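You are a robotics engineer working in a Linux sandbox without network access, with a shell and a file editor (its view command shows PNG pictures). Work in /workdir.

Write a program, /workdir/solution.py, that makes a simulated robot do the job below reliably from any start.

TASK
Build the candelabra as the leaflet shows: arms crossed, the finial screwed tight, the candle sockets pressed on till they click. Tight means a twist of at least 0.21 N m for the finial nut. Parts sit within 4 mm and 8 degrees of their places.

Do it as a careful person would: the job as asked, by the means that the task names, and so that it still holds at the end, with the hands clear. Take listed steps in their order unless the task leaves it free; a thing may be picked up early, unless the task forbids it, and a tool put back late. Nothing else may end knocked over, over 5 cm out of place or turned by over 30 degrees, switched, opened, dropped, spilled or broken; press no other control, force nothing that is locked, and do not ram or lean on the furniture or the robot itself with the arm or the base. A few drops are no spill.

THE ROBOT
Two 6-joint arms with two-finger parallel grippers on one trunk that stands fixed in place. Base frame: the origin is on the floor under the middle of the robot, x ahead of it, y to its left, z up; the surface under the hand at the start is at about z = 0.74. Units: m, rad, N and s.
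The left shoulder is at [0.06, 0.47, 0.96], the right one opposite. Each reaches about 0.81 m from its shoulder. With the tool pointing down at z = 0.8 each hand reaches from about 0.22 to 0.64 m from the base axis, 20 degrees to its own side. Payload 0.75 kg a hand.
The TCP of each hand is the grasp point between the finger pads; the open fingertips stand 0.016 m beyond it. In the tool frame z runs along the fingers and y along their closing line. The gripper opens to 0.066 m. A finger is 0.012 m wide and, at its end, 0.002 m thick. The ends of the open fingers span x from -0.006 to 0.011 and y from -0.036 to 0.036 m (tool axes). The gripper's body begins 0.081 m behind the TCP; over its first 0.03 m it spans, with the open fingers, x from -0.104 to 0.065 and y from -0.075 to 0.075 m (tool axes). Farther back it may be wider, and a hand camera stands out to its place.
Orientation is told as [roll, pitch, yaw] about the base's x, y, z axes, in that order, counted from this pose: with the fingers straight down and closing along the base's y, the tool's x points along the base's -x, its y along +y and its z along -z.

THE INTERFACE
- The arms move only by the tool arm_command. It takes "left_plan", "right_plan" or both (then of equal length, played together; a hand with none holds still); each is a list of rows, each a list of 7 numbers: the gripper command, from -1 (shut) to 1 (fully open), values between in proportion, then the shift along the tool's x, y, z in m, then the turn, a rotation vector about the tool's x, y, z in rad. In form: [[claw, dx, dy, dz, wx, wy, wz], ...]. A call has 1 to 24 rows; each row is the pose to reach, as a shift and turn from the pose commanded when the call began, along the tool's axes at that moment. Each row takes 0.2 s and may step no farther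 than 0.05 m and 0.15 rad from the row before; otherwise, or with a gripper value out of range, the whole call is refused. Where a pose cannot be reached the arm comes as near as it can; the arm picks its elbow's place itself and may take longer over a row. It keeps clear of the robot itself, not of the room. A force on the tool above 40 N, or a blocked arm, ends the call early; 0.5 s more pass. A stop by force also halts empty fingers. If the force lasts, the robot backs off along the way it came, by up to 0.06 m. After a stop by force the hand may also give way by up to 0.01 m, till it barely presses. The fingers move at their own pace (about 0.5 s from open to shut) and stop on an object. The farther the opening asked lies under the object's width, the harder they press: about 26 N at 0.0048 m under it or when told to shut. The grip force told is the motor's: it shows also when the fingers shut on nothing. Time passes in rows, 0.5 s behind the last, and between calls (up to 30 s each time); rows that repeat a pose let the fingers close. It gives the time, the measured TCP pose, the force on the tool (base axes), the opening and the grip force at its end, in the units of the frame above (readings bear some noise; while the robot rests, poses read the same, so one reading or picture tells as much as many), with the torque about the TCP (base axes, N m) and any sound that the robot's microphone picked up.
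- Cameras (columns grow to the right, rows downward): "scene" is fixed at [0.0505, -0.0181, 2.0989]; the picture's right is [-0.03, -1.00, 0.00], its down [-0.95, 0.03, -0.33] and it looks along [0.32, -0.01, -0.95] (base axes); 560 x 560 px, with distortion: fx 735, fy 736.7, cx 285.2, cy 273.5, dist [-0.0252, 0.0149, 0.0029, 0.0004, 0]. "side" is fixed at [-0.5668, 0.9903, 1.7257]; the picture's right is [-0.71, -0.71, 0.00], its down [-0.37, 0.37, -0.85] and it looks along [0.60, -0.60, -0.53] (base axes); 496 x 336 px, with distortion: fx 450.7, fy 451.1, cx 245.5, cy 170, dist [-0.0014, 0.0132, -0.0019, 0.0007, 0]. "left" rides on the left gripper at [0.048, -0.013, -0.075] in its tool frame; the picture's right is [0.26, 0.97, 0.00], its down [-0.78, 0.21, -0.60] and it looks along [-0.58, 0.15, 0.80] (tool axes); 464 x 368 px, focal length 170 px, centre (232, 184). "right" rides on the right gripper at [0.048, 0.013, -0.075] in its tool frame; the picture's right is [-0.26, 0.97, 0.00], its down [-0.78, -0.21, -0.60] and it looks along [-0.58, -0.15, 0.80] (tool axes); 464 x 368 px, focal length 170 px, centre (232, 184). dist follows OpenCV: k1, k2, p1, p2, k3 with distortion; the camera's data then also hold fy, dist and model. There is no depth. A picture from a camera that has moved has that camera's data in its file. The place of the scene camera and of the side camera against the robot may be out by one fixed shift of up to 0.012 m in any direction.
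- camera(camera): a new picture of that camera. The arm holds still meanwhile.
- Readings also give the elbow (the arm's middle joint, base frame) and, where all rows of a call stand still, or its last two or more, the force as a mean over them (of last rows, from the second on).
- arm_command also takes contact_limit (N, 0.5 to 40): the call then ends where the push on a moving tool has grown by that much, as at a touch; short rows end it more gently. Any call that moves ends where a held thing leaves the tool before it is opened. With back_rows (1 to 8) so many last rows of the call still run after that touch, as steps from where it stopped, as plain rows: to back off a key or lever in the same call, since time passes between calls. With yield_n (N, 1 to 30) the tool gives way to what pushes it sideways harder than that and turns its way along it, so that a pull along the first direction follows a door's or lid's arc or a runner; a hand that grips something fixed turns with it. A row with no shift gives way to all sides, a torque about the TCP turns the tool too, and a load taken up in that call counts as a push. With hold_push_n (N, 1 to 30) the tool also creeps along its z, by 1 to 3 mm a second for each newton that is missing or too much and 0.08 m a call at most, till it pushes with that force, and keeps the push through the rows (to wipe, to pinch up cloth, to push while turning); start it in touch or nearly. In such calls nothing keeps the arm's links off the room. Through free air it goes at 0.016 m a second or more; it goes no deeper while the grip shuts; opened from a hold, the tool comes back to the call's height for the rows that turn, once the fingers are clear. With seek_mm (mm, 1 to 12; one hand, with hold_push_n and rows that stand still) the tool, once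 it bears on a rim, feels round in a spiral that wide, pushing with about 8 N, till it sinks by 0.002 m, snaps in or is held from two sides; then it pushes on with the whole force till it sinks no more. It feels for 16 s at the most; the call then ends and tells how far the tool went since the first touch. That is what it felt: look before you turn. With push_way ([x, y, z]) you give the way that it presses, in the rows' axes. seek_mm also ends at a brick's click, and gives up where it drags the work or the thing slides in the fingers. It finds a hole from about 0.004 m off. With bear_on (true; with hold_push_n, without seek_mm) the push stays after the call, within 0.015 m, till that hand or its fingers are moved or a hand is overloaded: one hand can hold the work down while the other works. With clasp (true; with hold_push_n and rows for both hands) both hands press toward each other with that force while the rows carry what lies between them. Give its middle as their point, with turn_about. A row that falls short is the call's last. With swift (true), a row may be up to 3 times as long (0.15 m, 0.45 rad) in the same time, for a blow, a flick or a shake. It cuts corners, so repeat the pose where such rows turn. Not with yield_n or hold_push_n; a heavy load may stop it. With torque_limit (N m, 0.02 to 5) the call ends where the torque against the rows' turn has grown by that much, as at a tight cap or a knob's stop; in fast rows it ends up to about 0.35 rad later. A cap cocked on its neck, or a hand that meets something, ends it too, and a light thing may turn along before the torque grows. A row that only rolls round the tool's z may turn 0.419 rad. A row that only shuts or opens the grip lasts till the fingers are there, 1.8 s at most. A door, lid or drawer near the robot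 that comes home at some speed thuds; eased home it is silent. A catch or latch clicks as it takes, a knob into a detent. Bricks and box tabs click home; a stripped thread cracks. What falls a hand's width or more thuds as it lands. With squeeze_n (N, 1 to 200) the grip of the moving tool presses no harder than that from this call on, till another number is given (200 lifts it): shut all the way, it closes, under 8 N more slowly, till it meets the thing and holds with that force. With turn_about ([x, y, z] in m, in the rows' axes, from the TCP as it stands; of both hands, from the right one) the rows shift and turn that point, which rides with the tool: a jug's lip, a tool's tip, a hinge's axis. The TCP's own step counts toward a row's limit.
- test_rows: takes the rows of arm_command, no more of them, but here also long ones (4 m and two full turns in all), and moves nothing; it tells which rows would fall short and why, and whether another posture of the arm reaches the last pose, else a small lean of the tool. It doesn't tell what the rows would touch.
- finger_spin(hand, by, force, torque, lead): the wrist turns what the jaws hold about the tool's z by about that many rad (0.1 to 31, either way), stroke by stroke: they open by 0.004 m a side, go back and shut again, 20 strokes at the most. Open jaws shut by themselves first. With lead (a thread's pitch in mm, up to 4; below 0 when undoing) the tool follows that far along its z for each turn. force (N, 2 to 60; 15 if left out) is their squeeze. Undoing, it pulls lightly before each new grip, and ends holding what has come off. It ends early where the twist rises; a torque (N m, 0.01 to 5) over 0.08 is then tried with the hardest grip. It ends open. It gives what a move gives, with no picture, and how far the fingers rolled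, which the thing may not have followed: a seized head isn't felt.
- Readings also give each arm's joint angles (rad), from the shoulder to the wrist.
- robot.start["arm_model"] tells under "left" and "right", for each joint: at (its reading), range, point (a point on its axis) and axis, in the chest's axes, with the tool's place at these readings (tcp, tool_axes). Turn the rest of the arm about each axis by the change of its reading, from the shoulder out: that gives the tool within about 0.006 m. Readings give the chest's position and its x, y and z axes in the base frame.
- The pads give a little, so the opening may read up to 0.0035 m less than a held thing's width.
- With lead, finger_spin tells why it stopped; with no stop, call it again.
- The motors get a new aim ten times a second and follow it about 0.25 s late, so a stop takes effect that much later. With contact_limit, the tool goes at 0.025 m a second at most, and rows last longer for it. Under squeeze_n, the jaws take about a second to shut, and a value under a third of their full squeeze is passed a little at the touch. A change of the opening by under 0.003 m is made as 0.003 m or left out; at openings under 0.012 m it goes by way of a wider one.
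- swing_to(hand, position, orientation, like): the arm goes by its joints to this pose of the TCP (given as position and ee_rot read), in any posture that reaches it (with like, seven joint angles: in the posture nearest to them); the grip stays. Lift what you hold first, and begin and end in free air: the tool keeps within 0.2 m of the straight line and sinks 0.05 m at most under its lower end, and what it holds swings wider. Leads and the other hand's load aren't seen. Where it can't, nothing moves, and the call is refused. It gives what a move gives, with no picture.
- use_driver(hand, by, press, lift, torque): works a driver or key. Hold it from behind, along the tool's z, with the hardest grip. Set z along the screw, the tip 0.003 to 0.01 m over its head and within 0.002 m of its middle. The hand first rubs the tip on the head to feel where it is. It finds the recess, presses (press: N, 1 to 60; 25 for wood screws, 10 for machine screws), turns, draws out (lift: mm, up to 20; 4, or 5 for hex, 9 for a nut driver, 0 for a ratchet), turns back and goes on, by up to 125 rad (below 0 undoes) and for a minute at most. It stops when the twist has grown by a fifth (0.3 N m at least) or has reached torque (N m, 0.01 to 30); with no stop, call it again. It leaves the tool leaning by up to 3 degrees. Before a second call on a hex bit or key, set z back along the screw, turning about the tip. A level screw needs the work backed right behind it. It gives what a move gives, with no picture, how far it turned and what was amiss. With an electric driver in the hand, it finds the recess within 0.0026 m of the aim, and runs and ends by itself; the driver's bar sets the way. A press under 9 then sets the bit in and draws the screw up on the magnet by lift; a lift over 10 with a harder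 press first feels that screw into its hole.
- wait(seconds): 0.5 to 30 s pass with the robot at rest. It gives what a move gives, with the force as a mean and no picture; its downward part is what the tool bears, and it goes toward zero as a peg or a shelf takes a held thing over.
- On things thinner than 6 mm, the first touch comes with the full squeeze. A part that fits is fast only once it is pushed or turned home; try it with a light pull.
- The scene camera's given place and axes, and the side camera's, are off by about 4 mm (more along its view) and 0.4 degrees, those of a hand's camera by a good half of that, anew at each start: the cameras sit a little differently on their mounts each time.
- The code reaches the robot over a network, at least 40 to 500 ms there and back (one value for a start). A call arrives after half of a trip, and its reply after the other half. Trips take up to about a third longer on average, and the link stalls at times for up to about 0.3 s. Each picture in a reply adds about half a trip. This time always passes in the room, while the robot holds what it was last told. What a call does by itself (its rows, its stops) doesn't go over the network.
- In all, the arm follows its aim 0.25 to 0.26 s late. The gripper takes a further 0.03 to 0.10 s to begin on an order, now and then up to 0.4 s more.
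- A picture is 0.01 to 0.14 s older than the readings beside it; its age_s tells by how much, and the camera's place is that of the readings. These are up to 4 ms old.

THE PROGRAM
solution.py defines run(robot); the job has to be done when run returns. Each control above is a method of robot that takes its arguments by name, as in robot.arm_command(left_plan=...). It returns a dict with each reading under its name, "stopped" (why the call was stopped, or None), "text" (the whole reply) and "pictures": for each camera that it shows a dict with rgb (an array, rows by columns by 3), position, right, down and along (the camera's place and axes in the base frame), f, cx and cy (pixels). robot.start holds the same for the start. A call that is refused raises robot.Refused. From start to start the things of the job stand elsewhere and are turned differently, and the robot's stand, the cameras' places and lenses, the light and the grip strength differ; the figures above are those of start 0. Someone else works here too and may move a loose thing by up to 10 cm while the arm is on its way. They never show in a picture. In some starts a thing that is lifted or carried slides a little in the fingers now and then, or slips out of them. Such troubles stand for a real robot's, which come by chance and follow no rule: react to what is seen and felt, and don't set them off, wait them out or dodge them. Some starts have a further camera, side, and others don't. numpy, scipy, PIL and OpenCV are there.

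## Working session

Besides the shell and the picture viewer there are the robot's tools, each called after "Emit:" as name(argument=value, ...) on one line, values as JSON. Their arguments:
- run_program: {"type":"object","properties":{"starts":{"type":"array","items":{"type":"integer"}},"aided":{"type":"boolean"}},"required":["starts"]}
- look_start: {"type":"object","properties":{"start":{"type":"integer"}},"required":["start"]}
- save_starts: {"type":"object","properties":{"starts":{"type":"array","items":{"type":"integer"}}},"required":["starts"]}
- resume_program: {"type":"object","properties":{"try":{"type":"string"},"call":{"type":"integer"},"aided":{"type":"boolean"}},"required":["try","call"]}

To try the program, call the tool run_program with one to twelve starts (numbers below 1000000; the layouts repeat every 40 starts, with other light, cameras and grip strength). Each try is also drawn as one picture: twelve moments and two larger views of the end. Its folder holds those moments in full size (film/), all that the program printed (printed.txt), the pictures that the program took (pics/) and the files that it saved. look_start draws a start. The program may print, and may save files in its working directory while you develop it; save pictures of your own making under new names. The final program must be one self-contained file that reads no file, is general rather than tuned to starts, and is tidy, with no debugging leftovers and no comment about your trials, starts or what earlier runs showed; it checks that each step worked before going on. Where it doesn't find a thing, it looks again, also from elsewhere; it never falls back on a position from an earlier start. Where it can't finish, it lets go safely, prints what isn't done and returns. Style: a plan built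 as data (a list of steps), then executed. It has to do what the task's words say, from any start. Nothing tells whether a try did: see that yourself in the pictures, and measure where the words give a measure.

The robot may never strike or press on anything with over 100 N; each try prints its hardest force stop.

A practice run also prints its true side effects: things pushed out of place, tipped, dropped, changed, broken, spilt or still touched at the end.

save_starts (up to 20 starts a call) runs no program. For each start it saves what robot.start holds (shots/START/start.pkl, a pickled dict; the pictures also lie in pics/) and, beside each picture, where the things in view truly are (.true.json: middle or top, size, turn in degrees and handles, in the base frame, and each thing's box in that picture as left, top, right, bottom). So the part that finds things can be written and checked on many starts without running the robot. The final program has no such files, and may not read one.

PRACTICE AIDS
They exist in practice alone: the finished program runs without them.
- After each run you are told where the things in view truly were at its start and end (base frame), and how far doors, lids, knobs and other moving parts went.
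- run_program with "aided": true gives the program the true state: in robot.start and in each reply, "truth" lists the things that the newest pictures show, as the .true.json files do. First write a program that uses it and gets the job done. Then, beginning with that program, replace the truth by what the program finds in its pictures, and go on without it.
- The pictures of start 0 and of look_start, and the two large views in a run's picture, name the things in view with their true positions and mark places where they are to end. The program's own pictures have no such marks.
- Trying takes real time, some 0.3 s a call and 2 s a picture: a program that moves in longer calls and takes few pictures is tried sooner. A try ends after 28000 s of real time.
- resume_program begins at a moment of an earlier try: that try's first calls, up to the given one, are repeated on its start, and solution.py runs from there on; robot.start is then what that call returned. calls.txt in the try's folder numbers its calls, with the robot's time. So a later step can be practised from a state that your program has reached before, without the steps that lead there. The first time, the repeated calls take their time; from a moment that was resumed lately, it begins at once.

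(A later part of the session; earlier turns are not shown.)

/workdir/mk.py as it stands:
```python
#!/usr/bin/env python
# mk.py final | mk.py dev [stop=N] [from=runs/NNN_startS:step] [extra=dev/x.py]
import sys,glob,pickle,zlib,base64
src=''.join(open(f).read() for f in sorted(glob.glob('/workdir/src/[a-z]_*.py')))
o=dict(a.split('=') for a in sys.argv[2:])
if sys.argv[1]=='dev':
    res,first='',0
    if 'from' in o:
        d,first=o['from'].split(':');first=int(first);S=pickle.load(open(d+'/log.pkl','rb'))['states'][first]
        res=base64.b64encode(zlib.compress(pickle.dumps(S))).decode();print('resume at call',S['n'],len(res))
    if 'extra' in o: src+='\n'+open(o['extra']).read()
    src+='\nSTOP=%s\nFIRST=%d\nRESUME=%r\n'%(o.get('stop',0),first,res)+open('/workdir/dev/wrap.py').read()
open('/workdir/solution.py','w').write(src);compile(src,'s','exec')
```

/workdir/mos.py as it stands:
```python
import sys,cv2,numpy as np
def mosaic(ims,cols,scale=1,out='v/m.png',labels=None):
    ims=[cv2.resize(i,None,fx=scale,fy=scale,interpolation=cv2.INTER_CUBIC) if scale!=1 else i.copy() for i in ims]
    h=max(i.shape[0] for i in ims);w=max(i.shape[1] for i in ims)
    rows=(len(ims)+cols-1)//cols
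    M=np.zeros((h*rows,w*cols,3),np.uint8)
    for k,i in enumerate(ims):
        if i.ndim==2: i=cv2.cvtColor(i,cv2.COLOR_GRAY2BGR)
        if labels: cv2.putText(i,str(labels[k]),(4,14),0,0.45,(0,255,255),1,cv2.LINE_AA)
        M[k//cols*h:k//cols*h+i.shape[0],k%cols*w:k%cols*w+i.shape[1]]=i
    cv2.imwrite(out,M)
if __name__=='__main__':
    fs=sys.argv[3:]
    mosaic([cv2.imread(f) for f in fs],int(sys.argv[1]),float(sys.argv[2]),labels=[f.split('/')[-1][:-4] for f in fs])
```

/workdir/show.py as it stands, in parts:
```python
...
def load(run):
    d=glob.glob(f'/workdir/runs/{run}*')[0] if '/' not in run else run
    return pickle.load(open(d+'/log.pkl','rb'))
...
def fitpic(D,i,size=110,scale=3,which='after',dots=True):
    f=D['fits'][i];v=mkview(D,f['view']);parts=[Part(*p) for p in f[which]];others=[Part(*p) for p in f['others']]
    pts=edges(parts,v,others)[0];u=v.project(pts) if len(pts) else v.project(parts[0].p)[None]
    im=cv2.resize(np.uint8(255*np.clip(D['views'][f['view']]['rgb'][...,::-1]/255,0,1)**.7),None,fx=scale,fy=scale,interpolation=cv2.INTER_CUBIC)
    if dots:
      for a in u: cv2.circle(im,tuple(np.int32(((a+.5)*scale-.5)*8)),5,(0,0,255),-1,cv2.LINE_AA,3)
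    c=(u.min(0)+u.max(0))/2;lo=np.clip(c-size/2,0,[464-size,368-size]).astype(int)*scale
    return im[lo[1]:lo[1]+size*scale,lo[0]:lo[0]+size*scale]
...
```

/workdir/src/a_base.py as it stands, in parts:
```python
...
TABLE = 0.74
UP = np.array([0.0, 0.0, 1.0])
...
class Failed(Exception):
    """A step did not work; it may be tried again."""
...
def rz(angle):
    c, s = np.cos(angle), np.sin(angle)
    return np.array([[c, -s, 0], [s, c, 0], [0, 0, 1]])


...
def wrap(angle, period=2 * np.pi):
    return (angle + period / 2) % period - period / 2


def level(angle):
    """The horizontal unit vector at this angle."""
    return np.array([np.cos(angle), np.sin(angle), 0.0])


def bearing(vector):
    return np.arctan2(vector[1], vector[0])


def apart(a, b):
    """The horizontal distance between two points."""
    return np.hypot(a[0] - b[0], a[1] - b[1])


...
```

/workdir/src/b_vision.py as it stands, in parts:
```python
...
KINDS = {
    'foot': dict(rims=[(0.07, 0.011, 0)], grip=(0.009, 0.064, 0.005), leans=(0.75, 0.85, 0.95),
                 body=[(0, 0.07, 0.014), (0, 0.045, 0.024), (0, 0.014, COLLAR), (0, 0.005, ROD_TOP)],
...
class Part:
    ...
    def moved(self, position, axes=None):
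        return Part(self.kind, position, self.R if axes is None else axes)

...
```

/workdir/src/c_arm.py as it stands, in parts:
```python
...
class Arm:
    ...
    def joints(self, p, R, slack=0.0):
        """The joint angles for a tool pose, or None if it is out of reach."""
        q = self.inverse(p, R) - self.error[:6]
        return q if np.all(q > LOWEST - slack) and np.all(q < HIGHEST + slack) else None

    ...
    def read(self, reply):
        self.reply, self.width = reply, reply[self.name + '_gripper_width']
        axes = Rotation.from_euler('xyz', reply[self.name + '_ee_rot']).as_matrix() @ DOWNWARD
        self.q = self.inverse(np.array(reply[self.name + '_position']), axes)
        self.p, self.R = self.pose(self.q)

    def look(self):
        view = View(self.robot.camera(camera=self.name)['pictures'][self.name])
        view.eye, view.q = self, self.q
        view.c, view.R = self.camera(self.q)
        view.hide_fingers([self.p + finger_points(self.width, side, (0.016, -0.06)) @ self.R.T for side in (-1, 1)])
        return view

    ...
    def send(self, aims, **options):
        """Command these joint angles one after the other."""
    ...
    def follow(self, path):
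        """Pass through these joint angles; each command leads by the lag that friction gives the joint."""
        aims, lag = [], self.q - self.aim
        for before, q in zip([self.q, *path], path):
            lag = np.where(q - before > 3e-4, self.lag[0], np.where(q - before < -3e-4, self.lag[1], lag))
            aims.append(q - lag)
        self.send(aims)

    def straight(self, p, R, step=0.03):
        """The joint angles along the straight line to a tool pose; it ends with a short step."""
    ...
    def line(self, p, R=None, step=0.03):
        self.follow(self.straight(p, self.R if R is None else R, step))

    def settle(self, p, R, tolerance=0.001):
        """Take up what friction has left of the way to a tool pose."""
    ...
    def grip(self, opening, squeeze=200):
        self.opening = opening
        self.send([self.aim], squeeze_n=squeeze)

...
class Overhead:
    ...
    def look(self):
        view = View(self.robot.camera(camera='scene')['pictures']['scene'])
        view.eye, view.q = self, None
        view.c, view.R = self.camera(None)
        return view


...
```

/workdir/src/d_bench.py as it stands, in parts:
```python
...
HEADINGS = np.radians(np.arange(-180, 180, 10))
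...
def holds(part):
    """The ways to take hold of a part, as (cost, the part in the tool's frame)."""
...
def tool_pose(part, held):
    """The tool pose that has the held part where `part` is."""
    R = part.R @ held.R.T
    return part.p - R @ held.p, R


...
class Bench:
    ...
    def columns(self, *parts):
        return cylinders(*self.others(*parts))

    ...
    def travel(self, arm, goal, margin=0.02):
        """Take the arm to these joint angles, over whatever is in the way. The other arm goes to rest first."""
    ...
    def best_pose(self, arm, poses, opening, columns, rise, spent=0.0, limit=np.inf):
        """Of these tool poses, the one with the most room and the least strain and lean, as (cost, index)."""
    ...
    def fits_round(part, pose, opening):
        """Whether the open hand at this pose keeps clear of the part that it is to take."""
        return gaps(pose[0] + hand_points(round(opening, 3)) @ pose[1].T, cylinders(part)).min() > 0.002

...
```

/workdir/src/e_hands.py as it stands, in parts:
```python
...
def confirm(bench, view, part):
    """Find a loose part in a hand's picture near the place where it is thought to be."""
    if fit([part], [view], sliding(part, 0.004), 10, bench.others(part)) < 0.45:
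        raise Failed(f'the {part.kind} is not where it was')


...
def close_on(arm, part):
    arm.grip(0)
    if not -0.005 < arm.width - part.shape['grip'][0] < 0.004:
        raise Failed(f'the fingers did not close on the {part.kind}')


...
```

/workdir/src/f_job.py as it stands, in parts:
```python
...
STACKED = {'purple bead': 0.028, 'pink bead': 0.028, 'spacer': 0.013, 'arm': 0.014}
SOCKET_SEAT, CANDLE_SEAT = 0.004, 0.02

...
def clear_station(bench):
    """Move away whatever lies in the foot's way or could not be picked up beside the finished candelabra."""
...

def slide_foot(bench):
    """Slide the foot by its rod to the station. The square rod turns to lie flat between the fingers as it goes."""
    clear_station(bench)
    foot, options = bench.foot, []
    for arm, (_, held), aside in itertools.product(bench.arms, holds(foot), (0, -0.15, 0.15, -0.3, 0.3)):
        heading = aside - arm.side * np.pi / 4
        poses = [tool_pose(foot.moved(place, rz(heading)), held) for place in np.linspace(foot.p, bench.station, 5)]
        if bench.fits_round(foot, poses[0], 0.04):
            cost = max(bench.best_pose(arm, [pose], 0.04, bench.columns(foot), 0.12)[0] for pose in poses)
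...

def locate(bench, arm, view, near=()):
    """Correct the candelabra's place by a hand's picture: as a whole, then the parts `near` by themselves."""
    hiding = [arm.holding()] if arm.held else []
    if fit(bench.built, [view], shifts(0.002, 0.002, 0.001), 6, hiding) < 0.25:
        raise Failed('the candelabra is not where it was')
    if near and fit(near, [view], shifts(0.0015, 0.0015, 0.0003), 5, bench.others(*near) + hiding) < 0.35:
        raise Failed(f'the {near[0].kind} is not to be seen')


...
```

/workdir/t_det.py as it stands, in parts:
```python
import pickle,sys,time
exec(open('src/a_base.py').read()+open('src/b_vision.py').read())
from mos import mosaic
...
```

```bash
cd /workdir; cat off.py; cat t_plan.py; cat lay.py; ls runs; cat shots/0/pics/*scene*.true.json | head -c 3000
```

```text
# offline helpers
import pickle,sys,time,glob
exec(''.join(open(f).read() for f in sorted(glob.glob('/workdir/src/[a-z]_*.py'))))
from mos import mosaic
from lay import layout
np.set_printoptions(precision=4,suppress=True,linewidth=200)
ALL=['foot','rack','arm','arm','purple bead','purple bead','pink bead','finial','spacer']+['ring']*4+['socket']*4
class Fake:
    Refused=RuntimeError
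    def __init__(s,n): s.start=pickle.load(open(f'/workdir/shots/{n%40}/start.pkl','rb'))
def old_view(arm,v):
    w=View(dict(f=v['f'],cx=232.,cy=184.,position=v['c'],right=v['R'][:,0],down=v['R'][:,1],along=v['R'][:,2],rgb=v['rgb']))
    w.eye,w.q=arm,v.get('q2',v['q']);w.c,w.R=arm.camera(w.q);p,R=arm.pose(w.q)
    w.hide_fingers([p+finger_points(v['width'],side,(0.016,-0.06))@R.T for side in(-1,1)])
    return w
def draw(view,parts,scale=2,label=True,gamma=1):
    im=cv2.resize(np.uint8(255*np.clip(view.rgb[...,::-1]*(.6+.4*view.free[...,None])/255,0,1)**gamma),None,fx=scale,fy=scale,interpolation=cv2.INTER_CUBIC)
    for p in parts:
        u=view.project(p.outline(view)[0])
        for a in u:
            if abs(a).max()<2000: cv2.circle(im,tuple(np.int32(((a+.5)*scale-.5)*8)),4,(0,0,255),-1,cv2.LINE_AA,3)
        a=view.project(p.p)*scale
        if label and abs(a).max()<3000: cv2.putText(im,'%s %.2f'%(p.kind[:3],getattr(p,'score',0)),(int(a[0])+10,int(a[1])-12),0,.4,(0,255,255),1,cv2.LINE_AA)
    return im
exec(open('t_cal.py').read().split("if __name__")[0])
for n in (0,5,11,39):
    A,O,sc,vs,parts,S,e=cal(n,False)
    b=Bench(Fake(n));b.arms=list(A.values());b.overhead=O;b.views=vs;b.chart=Map(vs,*AREA)
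    b.built=[p for p in parts if p.kind=='foot'];found=[p for p in parts if p.kind!='foot'];b.loose=found+b.find_candles(sc,found);b.map_clutter(sc)
    t=time.time();st=choose_station(b);print(n,'foot',b.foot.p,'station',st,time.time()-t)
    def carry(bench,move):
        print('  carry',move.part.kind,move.part.p[:2],move.arm and move.arm.name,'%.2f'%move.cost,move.goal and move.goal.p,'%.1f'%(time.time()-t))
        bench.loose.remove(move.part);bench.loose.append(move.goal)
    clear_station(b)
    pickle.dump((b.clutter,b.ground),open(f'v/maps{n}.pkl','wb'))
import json,glob,numpy as np
def layout(i):
    seen={}
    for f in glob.glob(f'/workdir/shots/{i%40}/pics/*.true.json'):
        for t in json.load(open(f))['things']: seen[(t['name'],tuple(t['centre']))]=t
    return list(seen.values())
if __name__=='__main__':
  for i in range(40):
    ts=layout(i);o=[]
    def d(t): return np.hypot(t['centre'][0]-.06,t['centre'][1]-.47),np.hypot(t['centre'][0]-.06,t['centre'][1]+.47)
    s=f'{i:2d} '
    for n,k in [('candelabra foot','foot'),('faceted bead','bead'),('gem spacer','sp'),('candelabra arm','arm'),('finial nut','fin'),('drip ring','ring'),('taper candle','cand')]:
        D=np.array([d(t) for t in ts if t['name']==n])
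        if k=='foot': s+=f'{k} {D[0,0]:.2f}/{D[0,1]:.2f} '
        elif k in('ring','cand'): s+=f'{k} R{D[:,1].max():.2f} best{D.min(1).max():.2f} '
        else: s+=f'{k} {D[:,0].min():.2f}-{D[:,0].max():.2f} '
    print(s)
003_start7
004_start0
005_start0
006_start0
007_start0
008_start0
009_start0
009_start11
009_start39
009_start5
010_start0
011_start0
012_start0
013_start0
014_start0
015_start0
016_start0
017_start0
018_start0
019_start0
020_start0
021_start0
022_start0
023_start0
024_start0
025_start0
026_start0
027_start0
028_start0
029_start0
{"time_s": 0.0, "things": [{"name": "candelabra foot", "centre": [0.476, -0.028, 0.824], "size": [0.14, 0.14, 0.169], "yaw": 102.0, "tilt": 0, "foot_top_z": [0.74, 0.909], "box": [254, 255, 321, 326]}, {"name": "faceted bead", "centre": [0.638, 0.089, 0.754], "size": [0.038, 0.036, 0.028], "yaw": 77.0, "tilt": 0, "foot_top_z": [0.74, 0.768], "box": [212, 204, 231, 223]}, {"name": "gem spacer", "centre": [0.512, 0.29, 0.746], "size": [0.032, 0.03, 0.013], "yaw": 156.0, "tilt": 0, "foot_top_z": [0.74, 0.753], "box": [111, 269, 129, 287]}, {"name": "faceted bead", "centre": [0.577, 0.242, 0.754], "size": [0.038, 0.036, 0.028], "yaw": 170.0, "tilt": 0, "foot_top_z": [0.74, 0.768], "box": [134, 235, 154, 255]}, {"name": "candelabra arm", "centre": [0.465, 0.136, 0.763], "size": [0.212, 0.029, 0.047], "yaw": 2.0, "tilt": 0, "foot_top_z": [0.74, 0.787], "box": [189, 243, 203, 349]}, {"name": "faceted bead", "centre": [0.325, 0.05, 0.754], "size": [0.038, 0.036, 0.028], "yaw": 138.0, "tilt": 0, "foot_top_z": [0.74, 0.768], "box": [233, 358, 254, 379]}, {"name": "candelabra arm", "centre": [0.401, 0.219, 0.763], "size": [0.212, 0.029, 0.047], "yaw": 10.0, "tilt": 0, "foot_top_z": [0.74, 0.787], "box": [138, 276, 166, 385]}, {"name":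 "drip ring", "centre": [0.337, -0.157, 0.747], "size": [0.052, 0.052, 0.014], "yaw": -95.0, "tilt": 0, "foot_top_z": [0.74, 0.754], "box": [341, 345, 369, 373]}, {"name": "taper candle", "centre": [0.538, -0.201, 0.8], "size": [0.02, 0.02, 0.109], "yaw": -102.0, "tilt": 0, "foot_top_z": [0.746, 0.855], "box": [366, 237, 380, 259]}, {"name": "drip ring", "centre": [0.609, -0.083, 0.747], "size": [0.052, 0.052, 0.014], "yaw": -5.0, "tilt": 0, "foot_top_z": [0.74, 0.754], "box": [295, 213, 321, 238]}, {"name": "taper candle", "centre": [0.527, -0.252, 0.8], "size": [0.02, 0.02, 0.109], "yaw": -102.0, "tilt": 0, "foot_top_z": [0.746, 0.855], "box": [393, 241, 408, 264]}, {"name": "drip ring", "centre": [0.317, -0.032, 0.747], "size": [0.052, 0.052, 0.014], "yaw": 162.0, "tilt": 0, "foot_top_z": [0.74, 0.754], "box": [275, 357, 302, 385]}, {"name": "taper candle", "centre": [0.516, -0.303, 0.8], "size": [0.02, 0.02, 0.109], "yaw": -102.0, "tilt": 0, "foot_top_z": [0.746, 0.855], "box": [419, 246, 437, 268]}, {"name": "drip ring", "centre": [0.61, 0.0, 0.747], "size": [0.052, 0.052, 0.014], "yaw": 157.0, "tilt": 0, "foot_top_z": [0.74, 0.754], "box": [254, 213, 279, 239]}, {"name": "taper candle", "centre": [0.505, -0.353, 0.8], "size": [0.02, 0.02, 0.109], "yaw": -102.0, "tilt": 0, "foot_top_z": [0.746, 0.855], "box": [446, 254, 461, 273]}, {"name": "finial nut", "centre": [0.331, 0.359, 0.755], "size": [0.03, 0.03, 0.044], "yaw": -145.0, "tilt": 90, "foot_top_z": [0.74, 0.77], "box": [68, 361, 84, 374]}]}
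```

View /workdir/start0/pics/000_scene.png

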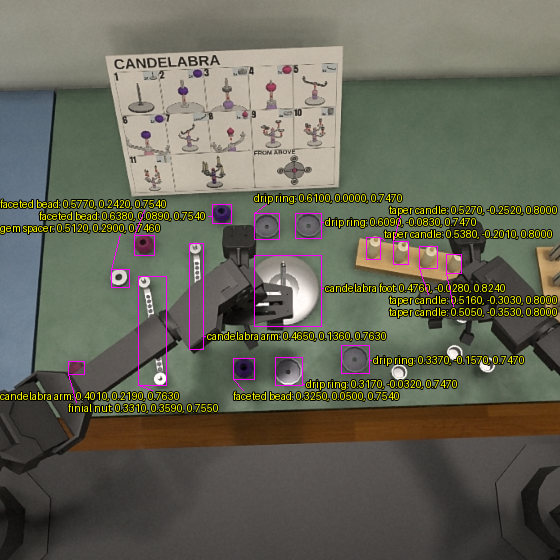

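```bash
cd /workdir; python - <<'E'
s=open('src/f_job.py').read()
a=s.index('def slide_foot(bench):');b=s.index('def locate(')
s=s[:a]+'''def rod_pose(foot, held, heading):
    return tool_pose(foot.moved(foot.p, rz(heading)), held)


def pinch_rod(arm, foot, held, heading):
    """Close the fingers on the rod from this heading; gives the direction and the width that they measure."""
    arm.grip(0.034)
    arm.line(*rod_pose(foot, held, heading), 0.015)
    arm.settle(*rod_pose(foot, held, heading), 0.002)
    close_on(arm, foot)
    return bearing(arm.R[:, 1]), arm.width


def rod_yaw(*pinches):
    """The yaw of the square rod that these pinches imply."""
    directions, widths = np.transpose(pinches)
    yaws = np.radians(np.arange(90))
    angles = directions - yaws[:, None]
    misfit = ROD_SIDE * (abs(np.cos(angles)) + abs(np.sin(angles))) - widths
    return yaws[np.argmin(misfit.var(axis=1) + 0.3 * misfit.mean(axis=1) ** 2)]


def drag(arm, goal, R):
    """Pull something heavy along: the command runs ahead by as much as the joints give way."""
    end = arm.straight(goal, R)[-1]
    arm.follow(arm.straight(goal, R, 0.01))
    for _ in range(5):
        if apart(arm.p, goal) < 0.008:
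            break
        arm.send(list(np.linspace(arm.aim, arm.aim + 0.6 * (end - arm.q), 5)[1:]))
    arm.send(list(np.linspace(arm.aim, arm.q - arm.lag.mean(axis=0), 3)[1:]))


def slide_foot(bench):
    """Slide the foot by its rod to the station, and turn it on the way so that the arms will point to the corners."""
    clear_station(bench)
    foot, options = bench.foot, []
    for arm, (_, held), heading in itertools.product(bench.arms, holds(foot), HEADINGS):
        def cost(place, twist):
            pose = rod_pose(foot.moved(place), held, heading + twist)
            return bench.best_pose(arm, [pose], 0.04, bench.columns(foot), 0.12)[0]

        if cost(foot.p, 0) < np.inf and bench.fits_round(foot, rod_pose(foot, held, heading), 0.04):
            for step in (-0.45, 0.45):
                twists = [twist for twist in np.arange(-0.8, 0.81, 0.2)
                          if max(cost(bench.station, twist), cost(bench.station, twist + step)) < 4]
                total = max(cost(foot.p, 0), cost(foot.p, step), cost((foot.p + bench.station) / 2, 0),
                            cost(bench.station, 0), cost(bench.station, step)) - 0.1 * len(twists)
                options.append((total, arm, held, heading, step, twists))
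    total, arm, held, heading, step, twists = min(options, key=lambda option: option[0], default=[np.inf] * 6)
    if total == np.inf:
        raise Failed('no hand can slide the foot')
    p, R = rod_pose(foot, held, heading + step)
    arm.opening = 0.05
    bench.travel(arm, arm.joints(p + 0.125 * (UP - level(heading + step)), R, 0.1))
    confirm(bench, arm.look(), foot)
    arm.line(rod_pose(foot, held, heading + step)[0] + 0.04 * (UP - level(heading + step)), R)
    yaw = rod_yaw(pinch_rod(arm, foot, held, heading + step), pinch_rod(arm, foot, held, heading))
    most = 5 * apart(foot.p, bench.station)
    heading += np.clip(min(twists + [0], key=lambda twist: abs(wrap(yaw + twist - np.pi / 4, np.pi / 2))), -most, most)
    drag(arm, *rod_pose(foot.moved(bench.station), held, heading))
    foot.p, pinch = np.r_[(arm.p + arm.R @ held.p)[:2], TABLE], (bearing(arm.R[:, 1]), arm.width)
    foot.R = rz(rod_yaw(pinch, pinch_rod(arm, foot, held, heading + step)))
    arm.grip(0.04)
    arm.line(arm.p + 0.125 * (UP - level(heading + step)))
    confirm(bench, arm.look(), foot)
    if apart(foot.p, bench.station) > 0.025 or max(apart(foot.p, arm.shoulder) for arm in bench.arms) > 0.578:
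        raise Failed('the foot did not come to its station')
    bench.reserved = np.array([(*foot.p[:2], 0.115, TABLE, TABLE + 0.2)])


'''+s[b:]
s=s.replace("SOCKET_SEAT, CANDLE_SEAT = 0.004, 0.02","SOCKET_SEAT, CANDLE_SEAT, ROD_SIDE = 0.004, 0.02, 0.0078")
open('src/f_job.py','w').write(s)
s=open('src/b_vision.py').read()
s=s.replace("'foot': dict(rims=[(0.07, 0.011, 0)], grip=(0.009, 0.064, 0.005)","'foot': dict(rims=[(0.069, 0.011, 0)], grip=(0.009, 0.053, 0.005)")
open('src/b_vision.py','w').write(s)
E
cat t_cal.py; cat >> t_plan.py <<'E'
    class Stop(Exception): pass
    def trav(arm,q,**k):
        L=sys._getframe(1).f_locals;print('  slide',arm.name,'%.2f'%L['total'],L['heading'],L['step'],np.round(L['twists'],1),L['held'].R[2,2],time.time()-t);raise Stop
    b.travel=trav
    try: slide_foot(b)
    except Stop: pass
E
python t_plan.py
```

```text
exec(open('off.py').read())
NAME={'foot':'candelabra foot','arm':'candelabra arm','ring':'drip ring','spacer':'gem spacer','finial':'finial nut','purple bead':'faceted bead','pink bead':'faceted bead'}
def cal(n,verbose=True):
    r=Fake(n);A={k:Arm(r,k) for k in('left','right')};O=Overhead(r)
    L=pickle.load(open(f'runs/009_start{n}/log.pkl','rb'))
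    sc=View(L[0]['p']);sc.eye,sc.q=O,None;parts=detect([sc],ALL)
    vs=[old_view(A[v['h']],v) for v in L[1:]];t=time.time()
    for v in vs: align(v,parts)
    if verbose: print('align',time.time()-t)
    for reach in (6,3):
        S=[s for v in [sc]+vs for s in sightings(v,parts,reach if v is not sc else 2.5)]
        e=calibrate([*A.values(),O],[sc]+vs,S)
        if verbose: print(n,len(S),[sum(s[0] is v for s in S) for v in [sc]+vs],'med',np.median(e).round(2),'out',(e>1.5).sum(),time.time()-t)
    if verbose:
      for a in A.values(): print('  ',np.degrees(a.error[:6]).round(2),(a.error[6:9]*1e3).round(1),np.degrees(a.error[9:]).round(2))
      print('  ',(O.error*1e3).round(1))
      o=''
      for p in parts:
        ts=[t for t in L[0]['truth'] if t['name']==NAME.get(p.kind)]
        if ts and p.upright:
            d=min((p.p[:2]-t['centre'][:2] for t in ts),key=np.linalg.norm);o+=' %s(%.1f %.1f)'%(p.kind[:3],*d*1e3)
      print(o)
    return A,O,sc,vs,parts,S,e
if __name__=='__main__':
  for n in (0,5,11,39):
    A,O,sc,vs,parts,S,e=cal(n)
  mosaic([draw(vs[k],[s[1] for s in S if s[0] is vs[k]],1,False) for k in (0,1,3,8,9,11)],3)
0 foot [ 0.4783 -0.0318  0.74  ] station [0.33 0.   0.74] 0.2548666000366211
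  carry ring [ 0.3191 -0.0352] right 0.00 [ 0.435 -0.17   0.74 ] 0.8
  carry purple bead [0.3276 0.0474] left 0.06 [0.345 0.28  0.74 ] 1.0
  slide right 0.27 0.17453292519943295 -0.45 [-0.4 -0.2 -0.   0.2  0.4] -0.7316888688738209 3.0188958644866943
5 foot [0.4381 0.12   0.74  ] station [0.33 0.   0.74] 0.2567620277404785
  carry ring [ 0.3105 -0.0231] right 0.26 [ 0.315 -0.185  0.74 ] 0.9
  carry socket [ 0.3868 -0.0285] right 0.55 [ 0.42 -0.14  0.74] 1.3
  carry socket [ 0.4422 -0.0271] right 0.19 [ 0.465 -0.185  0.74 ] 1.7
  slide left 0.11 -1.9198621771937625 -0.45 [-0.4 -0.2 -0.   0.2  0.4] -0.7316888688738209 3.8828933238983154
11 foot [0.528  0.0748 0.74  ] station [0.37 0.   0.74] 0.24406170845031738
  carry ring [0.3834 0.0663] left 0.05 [0.375 0.34  0.74 ] 0.7
  carry ring [ 0.3668 -0.0211] right 0.26 [ 0.36  -0.185  0.74 ] 0.8
  slide left 0.38 0.3490658503988659 -0.45 [-0.4 -0.2 -0.   0.2] -0.7316888688738209 2.1542601585388184
39 foot [0.5367 0.209  0.74  ] station [0.29 0.02 0.74] 0.20192956924438477
  carry purple bead [0.4174 0.224 ] left 0.00 [0.405 0.265 0.74 ] 0.9
  carry ring [0.3106 0.0787] left 0.00 [0.495 0.34  0.74 ] 1.3
  carry ring [ 0.2762 -0.01  ] right 0.83 [ 0.255 -0.17   0.74 ] 1.8
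  carry arm [0.4013 0.007 ] left 0.79 [0.51  0.415 0.74 ] 2.4
  slide left 0.58 -2.0943951023931953 0.45 [-0.8 -0.6 -0.4 -0.2 -0.   0.2] -0.6599831458849822 4.296926021575928
```

```bash
cd /workdir; ./mk.py dev
```

```text
(no output)
```

Emit:
run_program(starts=[0], aided=true)

```text
start 0: the program ran to its end; ended at 214 s after 122 calls; force stops 0; side effects: cb foot is still touched; picture: runs/030_start0/film.png
truly, at the start (base frame, m): candelabra foot middle [0.476, -0.028, 0.824], turned 102.0 degrees; faceted bead middle [0.638, 0.089, 0.754], turned 77.0 degrees; gem spacer middle [0.512, 0.29, 0.746], turned 156.0 degrees; faceted bead middle [0.577, 0.242, 0.754], turned 170.0 degrees; candelabra arm middle [0.465, 0.136, 0.763], turned 2.0 degrees; faceted bead middle [0.325, 0.05, 0.754], turned 138.0 degrees; candelabra arm middle [0.401, 0.219, 0.763], turned 10.0 degrees; drip ring middle [0.337, -0.157, 0.747], turned -95.0 degrees; taper candle middle [0.538, -0.201, 0.8], turned -102.0 degrees; drip ring middle [0.609, -0.083, 0.747], turned -5.0 degrees; taper candle middle [0.527, -0.252, 0.8], turned -102.0 degrees; drip ring middle [0.317, -0.032, 0.747], turned 162.0 degrees; taper candle middle [0.516, -0.303, 0.8], turned -102.0 degrees; drip ring middle [0.61, 0.0, 0.747], turned 157.0 degrees; taper candle middle [0.505, -0.353, 0.8], turned -102.0 degrees; finial nut middle [0.331, 0.359, 0.755], turned -145.0 degrees
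truly, at the end (base frame, m): candelabra foot middle [0.3, 0.004, 0.824], turned 125.0 degrees; faceted bead middle [0.638, 0.089, 0.754], turned 77.0 degrees; gem spacer middle [0.512, 0.29, 0.746], turned 156.0 degrees; faceted bead middle [0.577, 0.242, 0.754], turned 170.0 degrees; candelabra arm middle [0.465, 0.136, 0.763], turned 2.0 degrees; faceted bead middle [0.342, 0.282, 0.754], turned -31.0 degrees; candelabra arm middle [0.401, 0.219, 0.763], turned 10.0 degrees; drip ring middle [0.337, -0.157, 0.747], turned -95.0 degrees; taper candle middle [0.538, -0.201, 0.8], turned -102.0 degrees; drip ring middle [0.609, -0.083, 0.747], turned -5.0 degrees; taper candle middle [0.527, -0.252, 0.8], turned -102.0 degrees; drip ring middle [0.432, -0.169, 0.747], turned -18.0 degrees; taper candle middle [0.516, -0.303, 0.8], turned -102.0 degrees; drip ring middle [0.61, 0.0, 0.747], turned 157.0 degrees; taper candle middle [0.505, -0.353, 0.8], turned -102.0 degrees; finial nut middle [0.331, 0.359, 0.755], turned -145.0 degrees
[0 0s] == step 0 find the parts real 0
[51 88s] == step 1 bring the foot within reach of both hands real 42
[51 88s]   pick ring [ 0.3192 -0.0345] right cost 0.00 lean 0.00 -> [ 0.435 -0.17   0.74 ]
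[54 103s]    fit 0 confirm ring sup 0.96 d [-1.   0.7  0. ] [0. 0. 0.]
[62 112s]    fit 1 gauge ring sup 0.91 d [-1.  -0.2  1. ] [0.2 0.  0. ]
[62 112s]   held [-1.2 -1.  17.8] w 0.0497 gf 25.3
[65 119s]    fit 2 gauge ring sup 0.89 d [ 0.  -0.1  0.2] [-0.  0.  0.]
[73 128s]    fit 3 confirm ring sup 0.98 d [ 0.2 -0.7  0. ] [0. 0. 0.]
[73 128s]   pick purple bead [0.3277 0.0474] left cost 0.06 lean 0.15 -> [0.345 0.28  0.74 ]
[79 144s]    fit 4 confirm purple bead sup 0.63 d [-0.2  0.1  0. ] [0. 0. 0.]
[85 151s]    fit 5 gauge purple bead sup 0.94 d [ 0.7 -0.4  0.6] [0.6 0.4 0. ]
[85 151s]   held [ 1.7  0.4 18.1] w 0.0368 gf 26.2
[88 158s]    fit 6 gauge purple bead sup 0.91 d [ 0.1 -0.  -0. ] [-0.1 -0.1 -0. ]
[96 166s]    fit 7 confirm purple bead sup 0.68 d [0.2 0.2 0. ] [0. 0. 0.]
[101 182s]    fit 8 confirm foot sup 0.53 d [3.4 0.2 0. ] [0. 0. 0.]
[122 214s] FAILED Failed('the fingers did not close on the foot')
Traceback (most recent call last):
  File "solution.py", line 1491, in run
    try: _run(ROBOT)
         ~~~~^^^^^^^
  File "solution.py", line 1396, in run
    action(bench, *arguments)
    ~~~~~~^^^^^^^^^^^^^^^^^^^
  File "solution.py", line 1483, in step
    try: return action(bench, *a)
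                ~~~~~~^^^^^^^^^^^
  File "solution.py", line 1284, in slide_foot
    foot.R = rz(rod_yaw(pinch, pinch_rod(arm, foot, held, heading + step)))
                               ~~~~~~~~~^^^^^^^^^^^^^^^^^^^^^^^^^^^^^^^^^
  File "solution.py", line 1231, in pinch_rod
    close_on(arm, foot)
    ~~~~~~~~^^^^^^^^^^^
  File "solution.py", line 1072, in close_on
    raise Failed(f'the fingers did not close on the {part.kind}')
<run_path>.Failed: the fingers did not close on the foot

[122 214s] end real 86
```

```bash
cd /workdir; python show.py 030 calls 100 122
```

```text
100 r follow [0.3548 0.0064 0.9214] hd -15.6 lag [-1  9  9  9  3 -5] F [-1.1, -4.1, 0.0] M [0.07, 0.02, 0.03] w 0.0497 0.1
102 r follow [ 0.4415 -0.0186  0.836 ] hd -15.9 lag [ 2  8 12  9  4  1] F [-2.1, -3.6, 0.8] M [-0.05, 0.0, -0.11] w 0.0497 0.2
103 r grip [ 0.4419 -0.0186  0.8354] hd -15.9 lag [ 2 10 12  7  3  2] F [-2.0, -3.8, 0.0] M [0.03, 0.04, -0.04] w 0.0338 0.2
104 r follow [ 0.4802 -0.0295  0.7963] hd -16.1 lag [ 2  9  8 12  7  0] F [-2.7, -3.5, 1.4] M [-0.02, 0.04, -0.08] w 0.0338 0.0
105 r grip [ 0.4818 -0.0297  0.7962] hd -15.6 lag [ 0 10  9  7  2 -6] F [-2.6, -1.4, 2.5] M [-0.01, 0.06, 0.02] w 0.0097 25.8
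106 r grip [ 0.4821 -0.0296  0.7963] hd -15.6 lag [-1 10  8  7  2 -7] F [-1.8, -2.7, 0.2] M [0.01, 0.02, 0.01] w 0.0338 0.1
107 r follow [ 0.4784 -0.0325  0.7921] hd 10.0 lag [ 4 38 -2 10  6 -3] F [2.3, 3.8, -2.1] M [-0.04, 0.02, -0.08] w 0.0338 0.1
108 r settle [ 0.4802 -0.0338  0.7965] hd 10.0 lag [ 3 37  2  1  5  6] F [2.2, 3.7, -2.2] M [-0.04, -0.02, -0.06] w 0.0338 0.1
109 r settle [ 0.4809 -0.0307  0.7995] hd 9.9 lag [-4 36 13  4  3 -3] F [0.3, 0.6, -1.4] M [-0.06, -0.01, -0.02] w 0.0338 0.1
110 r settle [ 0.48   -0.0311  0.796 ] hd 10.0 lag [-5  7 -1 -1  0  2] F [0.2, 0.3, 0.5] M [0.01, 0.03, -0.05] w 0.0338 0.2
111 r grip [ 0.4785 -0.0302  0.7947] hd 10.4 lag [-3  8  1  3 -6 -4] F [0.1, -0.3, 4.8] M [0.14, -0.13, 0.09] w 0.0078 26.1
112 r follow [ 0.3456 -0.0176  0.7964] hd 28.8 lag [-63  32  -3   4   7  10] F [7.8, 0.9, -2.0] M [0.09, -0.06, -0.09] w 0.0078 26.1
113 r drag [ 0.3346 -0.014   0.7969] hd 30.2 lag [-78  27   2  15   8   2] F [7.7, -4.7, 1.5] M [0.2, 0.04, -0.09] w 0.008 25.9
114 r drag [0.3024 0.0037 0.7969] hd 34.3 lag [-32  24   8  10   7  11] F [2.6, -1.4, -3.2] M [0.0, 0.18, -0.11] w 0.0078 25.8
115 r drag [0.3025 0.0037 0.7966] hd 34.5 lag [-16  21  14   5   3  18] F [1.5, -3.6, 1.2] M [0.23, 0.0, -0.1] w 0.0078 25.8
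116 r drag [0.3026 0.0038 0.7965] hd 34.5 lag [ 1 19 19  0  0 26] F [-3.7, -6.3, 0.9] M [0.1, -0.02, -0.08] w 0.0078 26.5
117 r drag [0.3026 0.0037 0.7965] hd 34.4 lag [18 16 22  9 -1 21] F [-3.9, -3.7, -4.0] M [0.02, 0.18, -0.06] w 0.0078 26.1
118 r drag [0.3027 0.0038 0.7965] hd 34.2 lag [ 0 17 12 -8  0 14] F [0.4, -1.0, 1.4] M [0.05, 0.05, 0.05] w 0.0078 25.9
119 r grip [0.3026 0.0026 0.7959] hd 34.1 lag [ 0 16 11 13  1 -8] F [1.0, 0.1, -0.6] M [0.03, 0.08, 0.04] w 0.0338 0.0
120 r follow [0.301  0.008  0.7972] hd 7.2 lag [ 0  6 15 -7 -5  3] F [-0.9, -2.7, 1.2] M [0.07, -0.01, 0.05] w 0.0338 0.1
121 r settle [0.3016 0.0051 0.7954] hd 6.6 lag [ 2 32 -3  4  0 -5] F [1.1, 2.2, -1.9] M [0.02, -0.01, 0.06] w 0.0338 0.0
122 r grip [0.3012 0.0037 0.7942] hd 6.6 lag [ 1 29  6  1 -7  3] F [2.0, 4.9, -0.6] M [-0.08, -0.03, -0.12] w 0.0274 25.9
```

```bash
cd /workdir; python - <<'E'
s=open('src/f_job.py').read()
a=s.index('def drag(');b=s.index('def slide_foot(')
s=s[:a]+'''def drag(arm, goal, R):
    """Pull something heavy along: the command runs ahead by as much as the joints gave way on the first half."""
    path = arm.straight(goal, R, 0.008)
    half = max(len(path) // 2, min(len(path), 5))
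    arm.follow(path[:half])
    lag = arm.q - arm.aim
    if apart(arm.p, goal) > 0.012:
        arm.send(list(np.linspace(arm.aim, path[-1] - lag, len(path) - half + 5)[1:]))
    arm.send(list(np.linspace(arm.aim, arm.q - arm.lag.mean(axis=0), 3)[1:]))


'''+s[b:]
open('src/f_job.py','w').write(s)
s=open('src/b_vision.py').read()
s=s.replace("grip=(0.009, 0.053, 0.005)","grip=(0.009, 0.058, 0.005)")
open('src/b_vision.py','w').write(s)
E
./mk.py dev from=runs/030_start0:1
```

```text
resume at call 51 310636
```

Emit:
resume_program(try="runs/030_start0", call=51, aided=true)

```text
start 0: the program ran to its end; ended at 208 s after 74 calls; force stops 0; side effects: none; picture: runs/031_start0/film.png
truly, at the start (base frame, m): candelabra foot middle [0.476, -0.028, 0.824], turned 102.0 degrees; faceted bead middle [0.638, 0.089, 0.754], turned 77.0 degrees; gem spacer middle [0.512, 0.29, 0.746], turned 156.0 degrees; faceted bead middle [0.577, 0.242, 0.754], turned 170.0 degrees; candelabra arm middle [0.465, 0.136, 0.763], turned 2.0 degrees; faceted bead middle [0.325, 0.05, 0.754], turned 138.0 degrees; candelabra arm middle [0.401, 0.219, 0.763], turned 10.0 degrees; drip ring middle [0.337, -0.157, 0.747], turned -95.0 degrees; taper candle middle [0.538, -0.201, 0.8], turned -102.0 degrees; drip ring middle [0.609, -0.083, 0.747], turned -5.0 degrees; taper candle middle [0.527, -0.252, 0.8], turned -102.0 degrees; drip ring middle [0.317, -0.032, 0.747], turned 162.0 degrees; taper candle middle [0.516, -0.303, 0.8], turned -102.0 degrees; drip ring middle [0.61, 0.0, 0.747], turned 157.0 degrees; taper candle middle [0.505, -0.353, 0.8], turned -102.0 degrees; finial nut middle [0.331, 0.359, 0.755], turned -145.0 degrees
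truly, at the end (base frame, m): candelabra foot middle [0.316, 0.001, 0.824], turned 123.0 degrees; faceted bead middle [0.638, 0.089, 0.754], turned 77.0 degrees; gem spacer middle [0.512, 0.29, 0.746], turned 156.0 degrees; faceted bead middle [0.577, 0.242, 0.754], turned 170.0 degrees; candelabra arm middle [0.465, 0.136, 0.763], turned 2.0 degrees; faceted bead middle [0.342, 0.282, 0.754], turned -32.0 degrees; candelabra arm middle [0.401, 0.219, 0.763], turned 10.0 degrees; drip ring middle [0.337, -0.157, 0.747], turned -95.0 degrees; taper candle middle [0.538, -0.201, 0.8], turned -102.0 degrees; drip ring middle [0.609, -0.083, 0.747], turned -5.0 degrees; taper candle middle [0.527, -0.252, 0.8], turned -102.0 degrees; drip ring middle [0.432, -0.17, 0.747], turned -17.0 degrees; taper candle middle [0.516, -0.303, 0.8], turned -102.0 degrees; drip ring middle [0.61, 0.0, 0.747], turned 157.0 degrees; taper candle middle [0.505, -0.353, 0.8], turned -102.0 degrees; finial nut middle [0.331, 0.359, 0.755], turned -145.0 degrees
[54 0s] == step 1 bring the foot within reach of both hands real 1
[54 0s]   pick ring [ 0.3192 -0.0345] right cost 0.00 lean 0.00 -> [ 0.435 -0.17   0.74 ]
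[57 98s]    fit 0 confirm ring sup 0.93 d [-1.2  0.8  0. ] [0. 0. 0.]
[63 105s]    fit 1 gauge ring sup 0.90 d [-1.   0.9  0.6] [-0.2  0.  -0. ]
[63 105s]   held [-0.1 -0.9 17.9] w 0.0497 gf 25.7
[66 112s]    fit 2 gauge ring sup 0.89 d [ 0.  -0.1  0.3] [-0.1 -0.  -0. ]
[74 120s]    fit 3 confirm ring sup 0.97 d [-0.1 -0.8  0. ] [0. 0. 0.]
[74 120s]   pick purple bead [0.3277 0.0474] left cost 0.06 lean 0.15 -> [0.345 0.28  0.74 ]
[80 136s]    fit 4 confirm purple bead sup 0.65 d [-0.6  0.5  0. ] [0. 0. 0.]
[88 145s]    fit 5 gauge purple bead sup 0.85 d [ 0.4 -1.3  0.2] [0.6 0.4 0. ]
[88 145s]   held [ 1.3 -0.3 19.4] w 0.0368 gf 26.3
[91 152s]    fit 6 gauge purple bead sup 0.90 d [ 0.   0.1 -0.2] [-0. -0. -0.]
[101 163s]    fit 7 confirm purple bead sup 0.61 d [ 0. -1.  0.] [0. 0. 0.]
[106 178s]    fit 8 confirm foot sup 0.53 d [3.6 0.3 0. ] [0. 0. 0.]
[125 208s]    fit 9 confirm foot sup 0.41 d [4.  0.6 0. ] [0. 0. 0.]
[125 208s] FAILED Failed('the foot is not where it was')
Traceback (most recent call last):
  File "solution.py", line 1491, in run
    try: _run(ROBOT)
         ~~~~^^^^^^^
  File "solution.py", line 1396, in run
    action(bench, *arguments)
    ~~~~~~^^^^^^^^^^^^^^^^^^^
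  File "solution.py", line 1483, in step
    try: return action(bench, *a)
                ~~~~~~^^^^^^^^^^^
  File "solution.py", line 1287, in slide_foot
    confirm(bench, arm.look(), foot)
    ~~~~~~~^^^^^^^^^^^^^^^^^^^^^^^^^
  File "solution.py", line 1047, in confirm
    raise Failed(f'the {part.kind} is not where it was')
<run_path>.Failed: the foot is not where it was

[125 208s] end real 43
```

```bash
cd /workdir; python - <<'E'
exec(open('show.py').read().split("if __name__")[0])
D=load('031')
ims=[fitpic(D,i,250,3) for i in (8,9)]
mosaic(ims,2)
for i in (8,9):
    f=D['fits'][i];print(f['before'][0][1],f['after'][0][1],[t['centre'] for t in D['views'][f['view']]['truth'] if 'foot' in t['name']],np.degrees(bearing(f['after'][0][2][:,0])))
E
```

```text
[ 0.4795 -0.0315  0.74  ] [ 0.4831 -0.0313  0.74  ] [[0.476, -0.028, 0.824]] 0.0
[0.3193 0.0004 0.74  ] [0.3233 0.001  0.74  ] [[0.316, 0.001, 0.824]] 32.0
```

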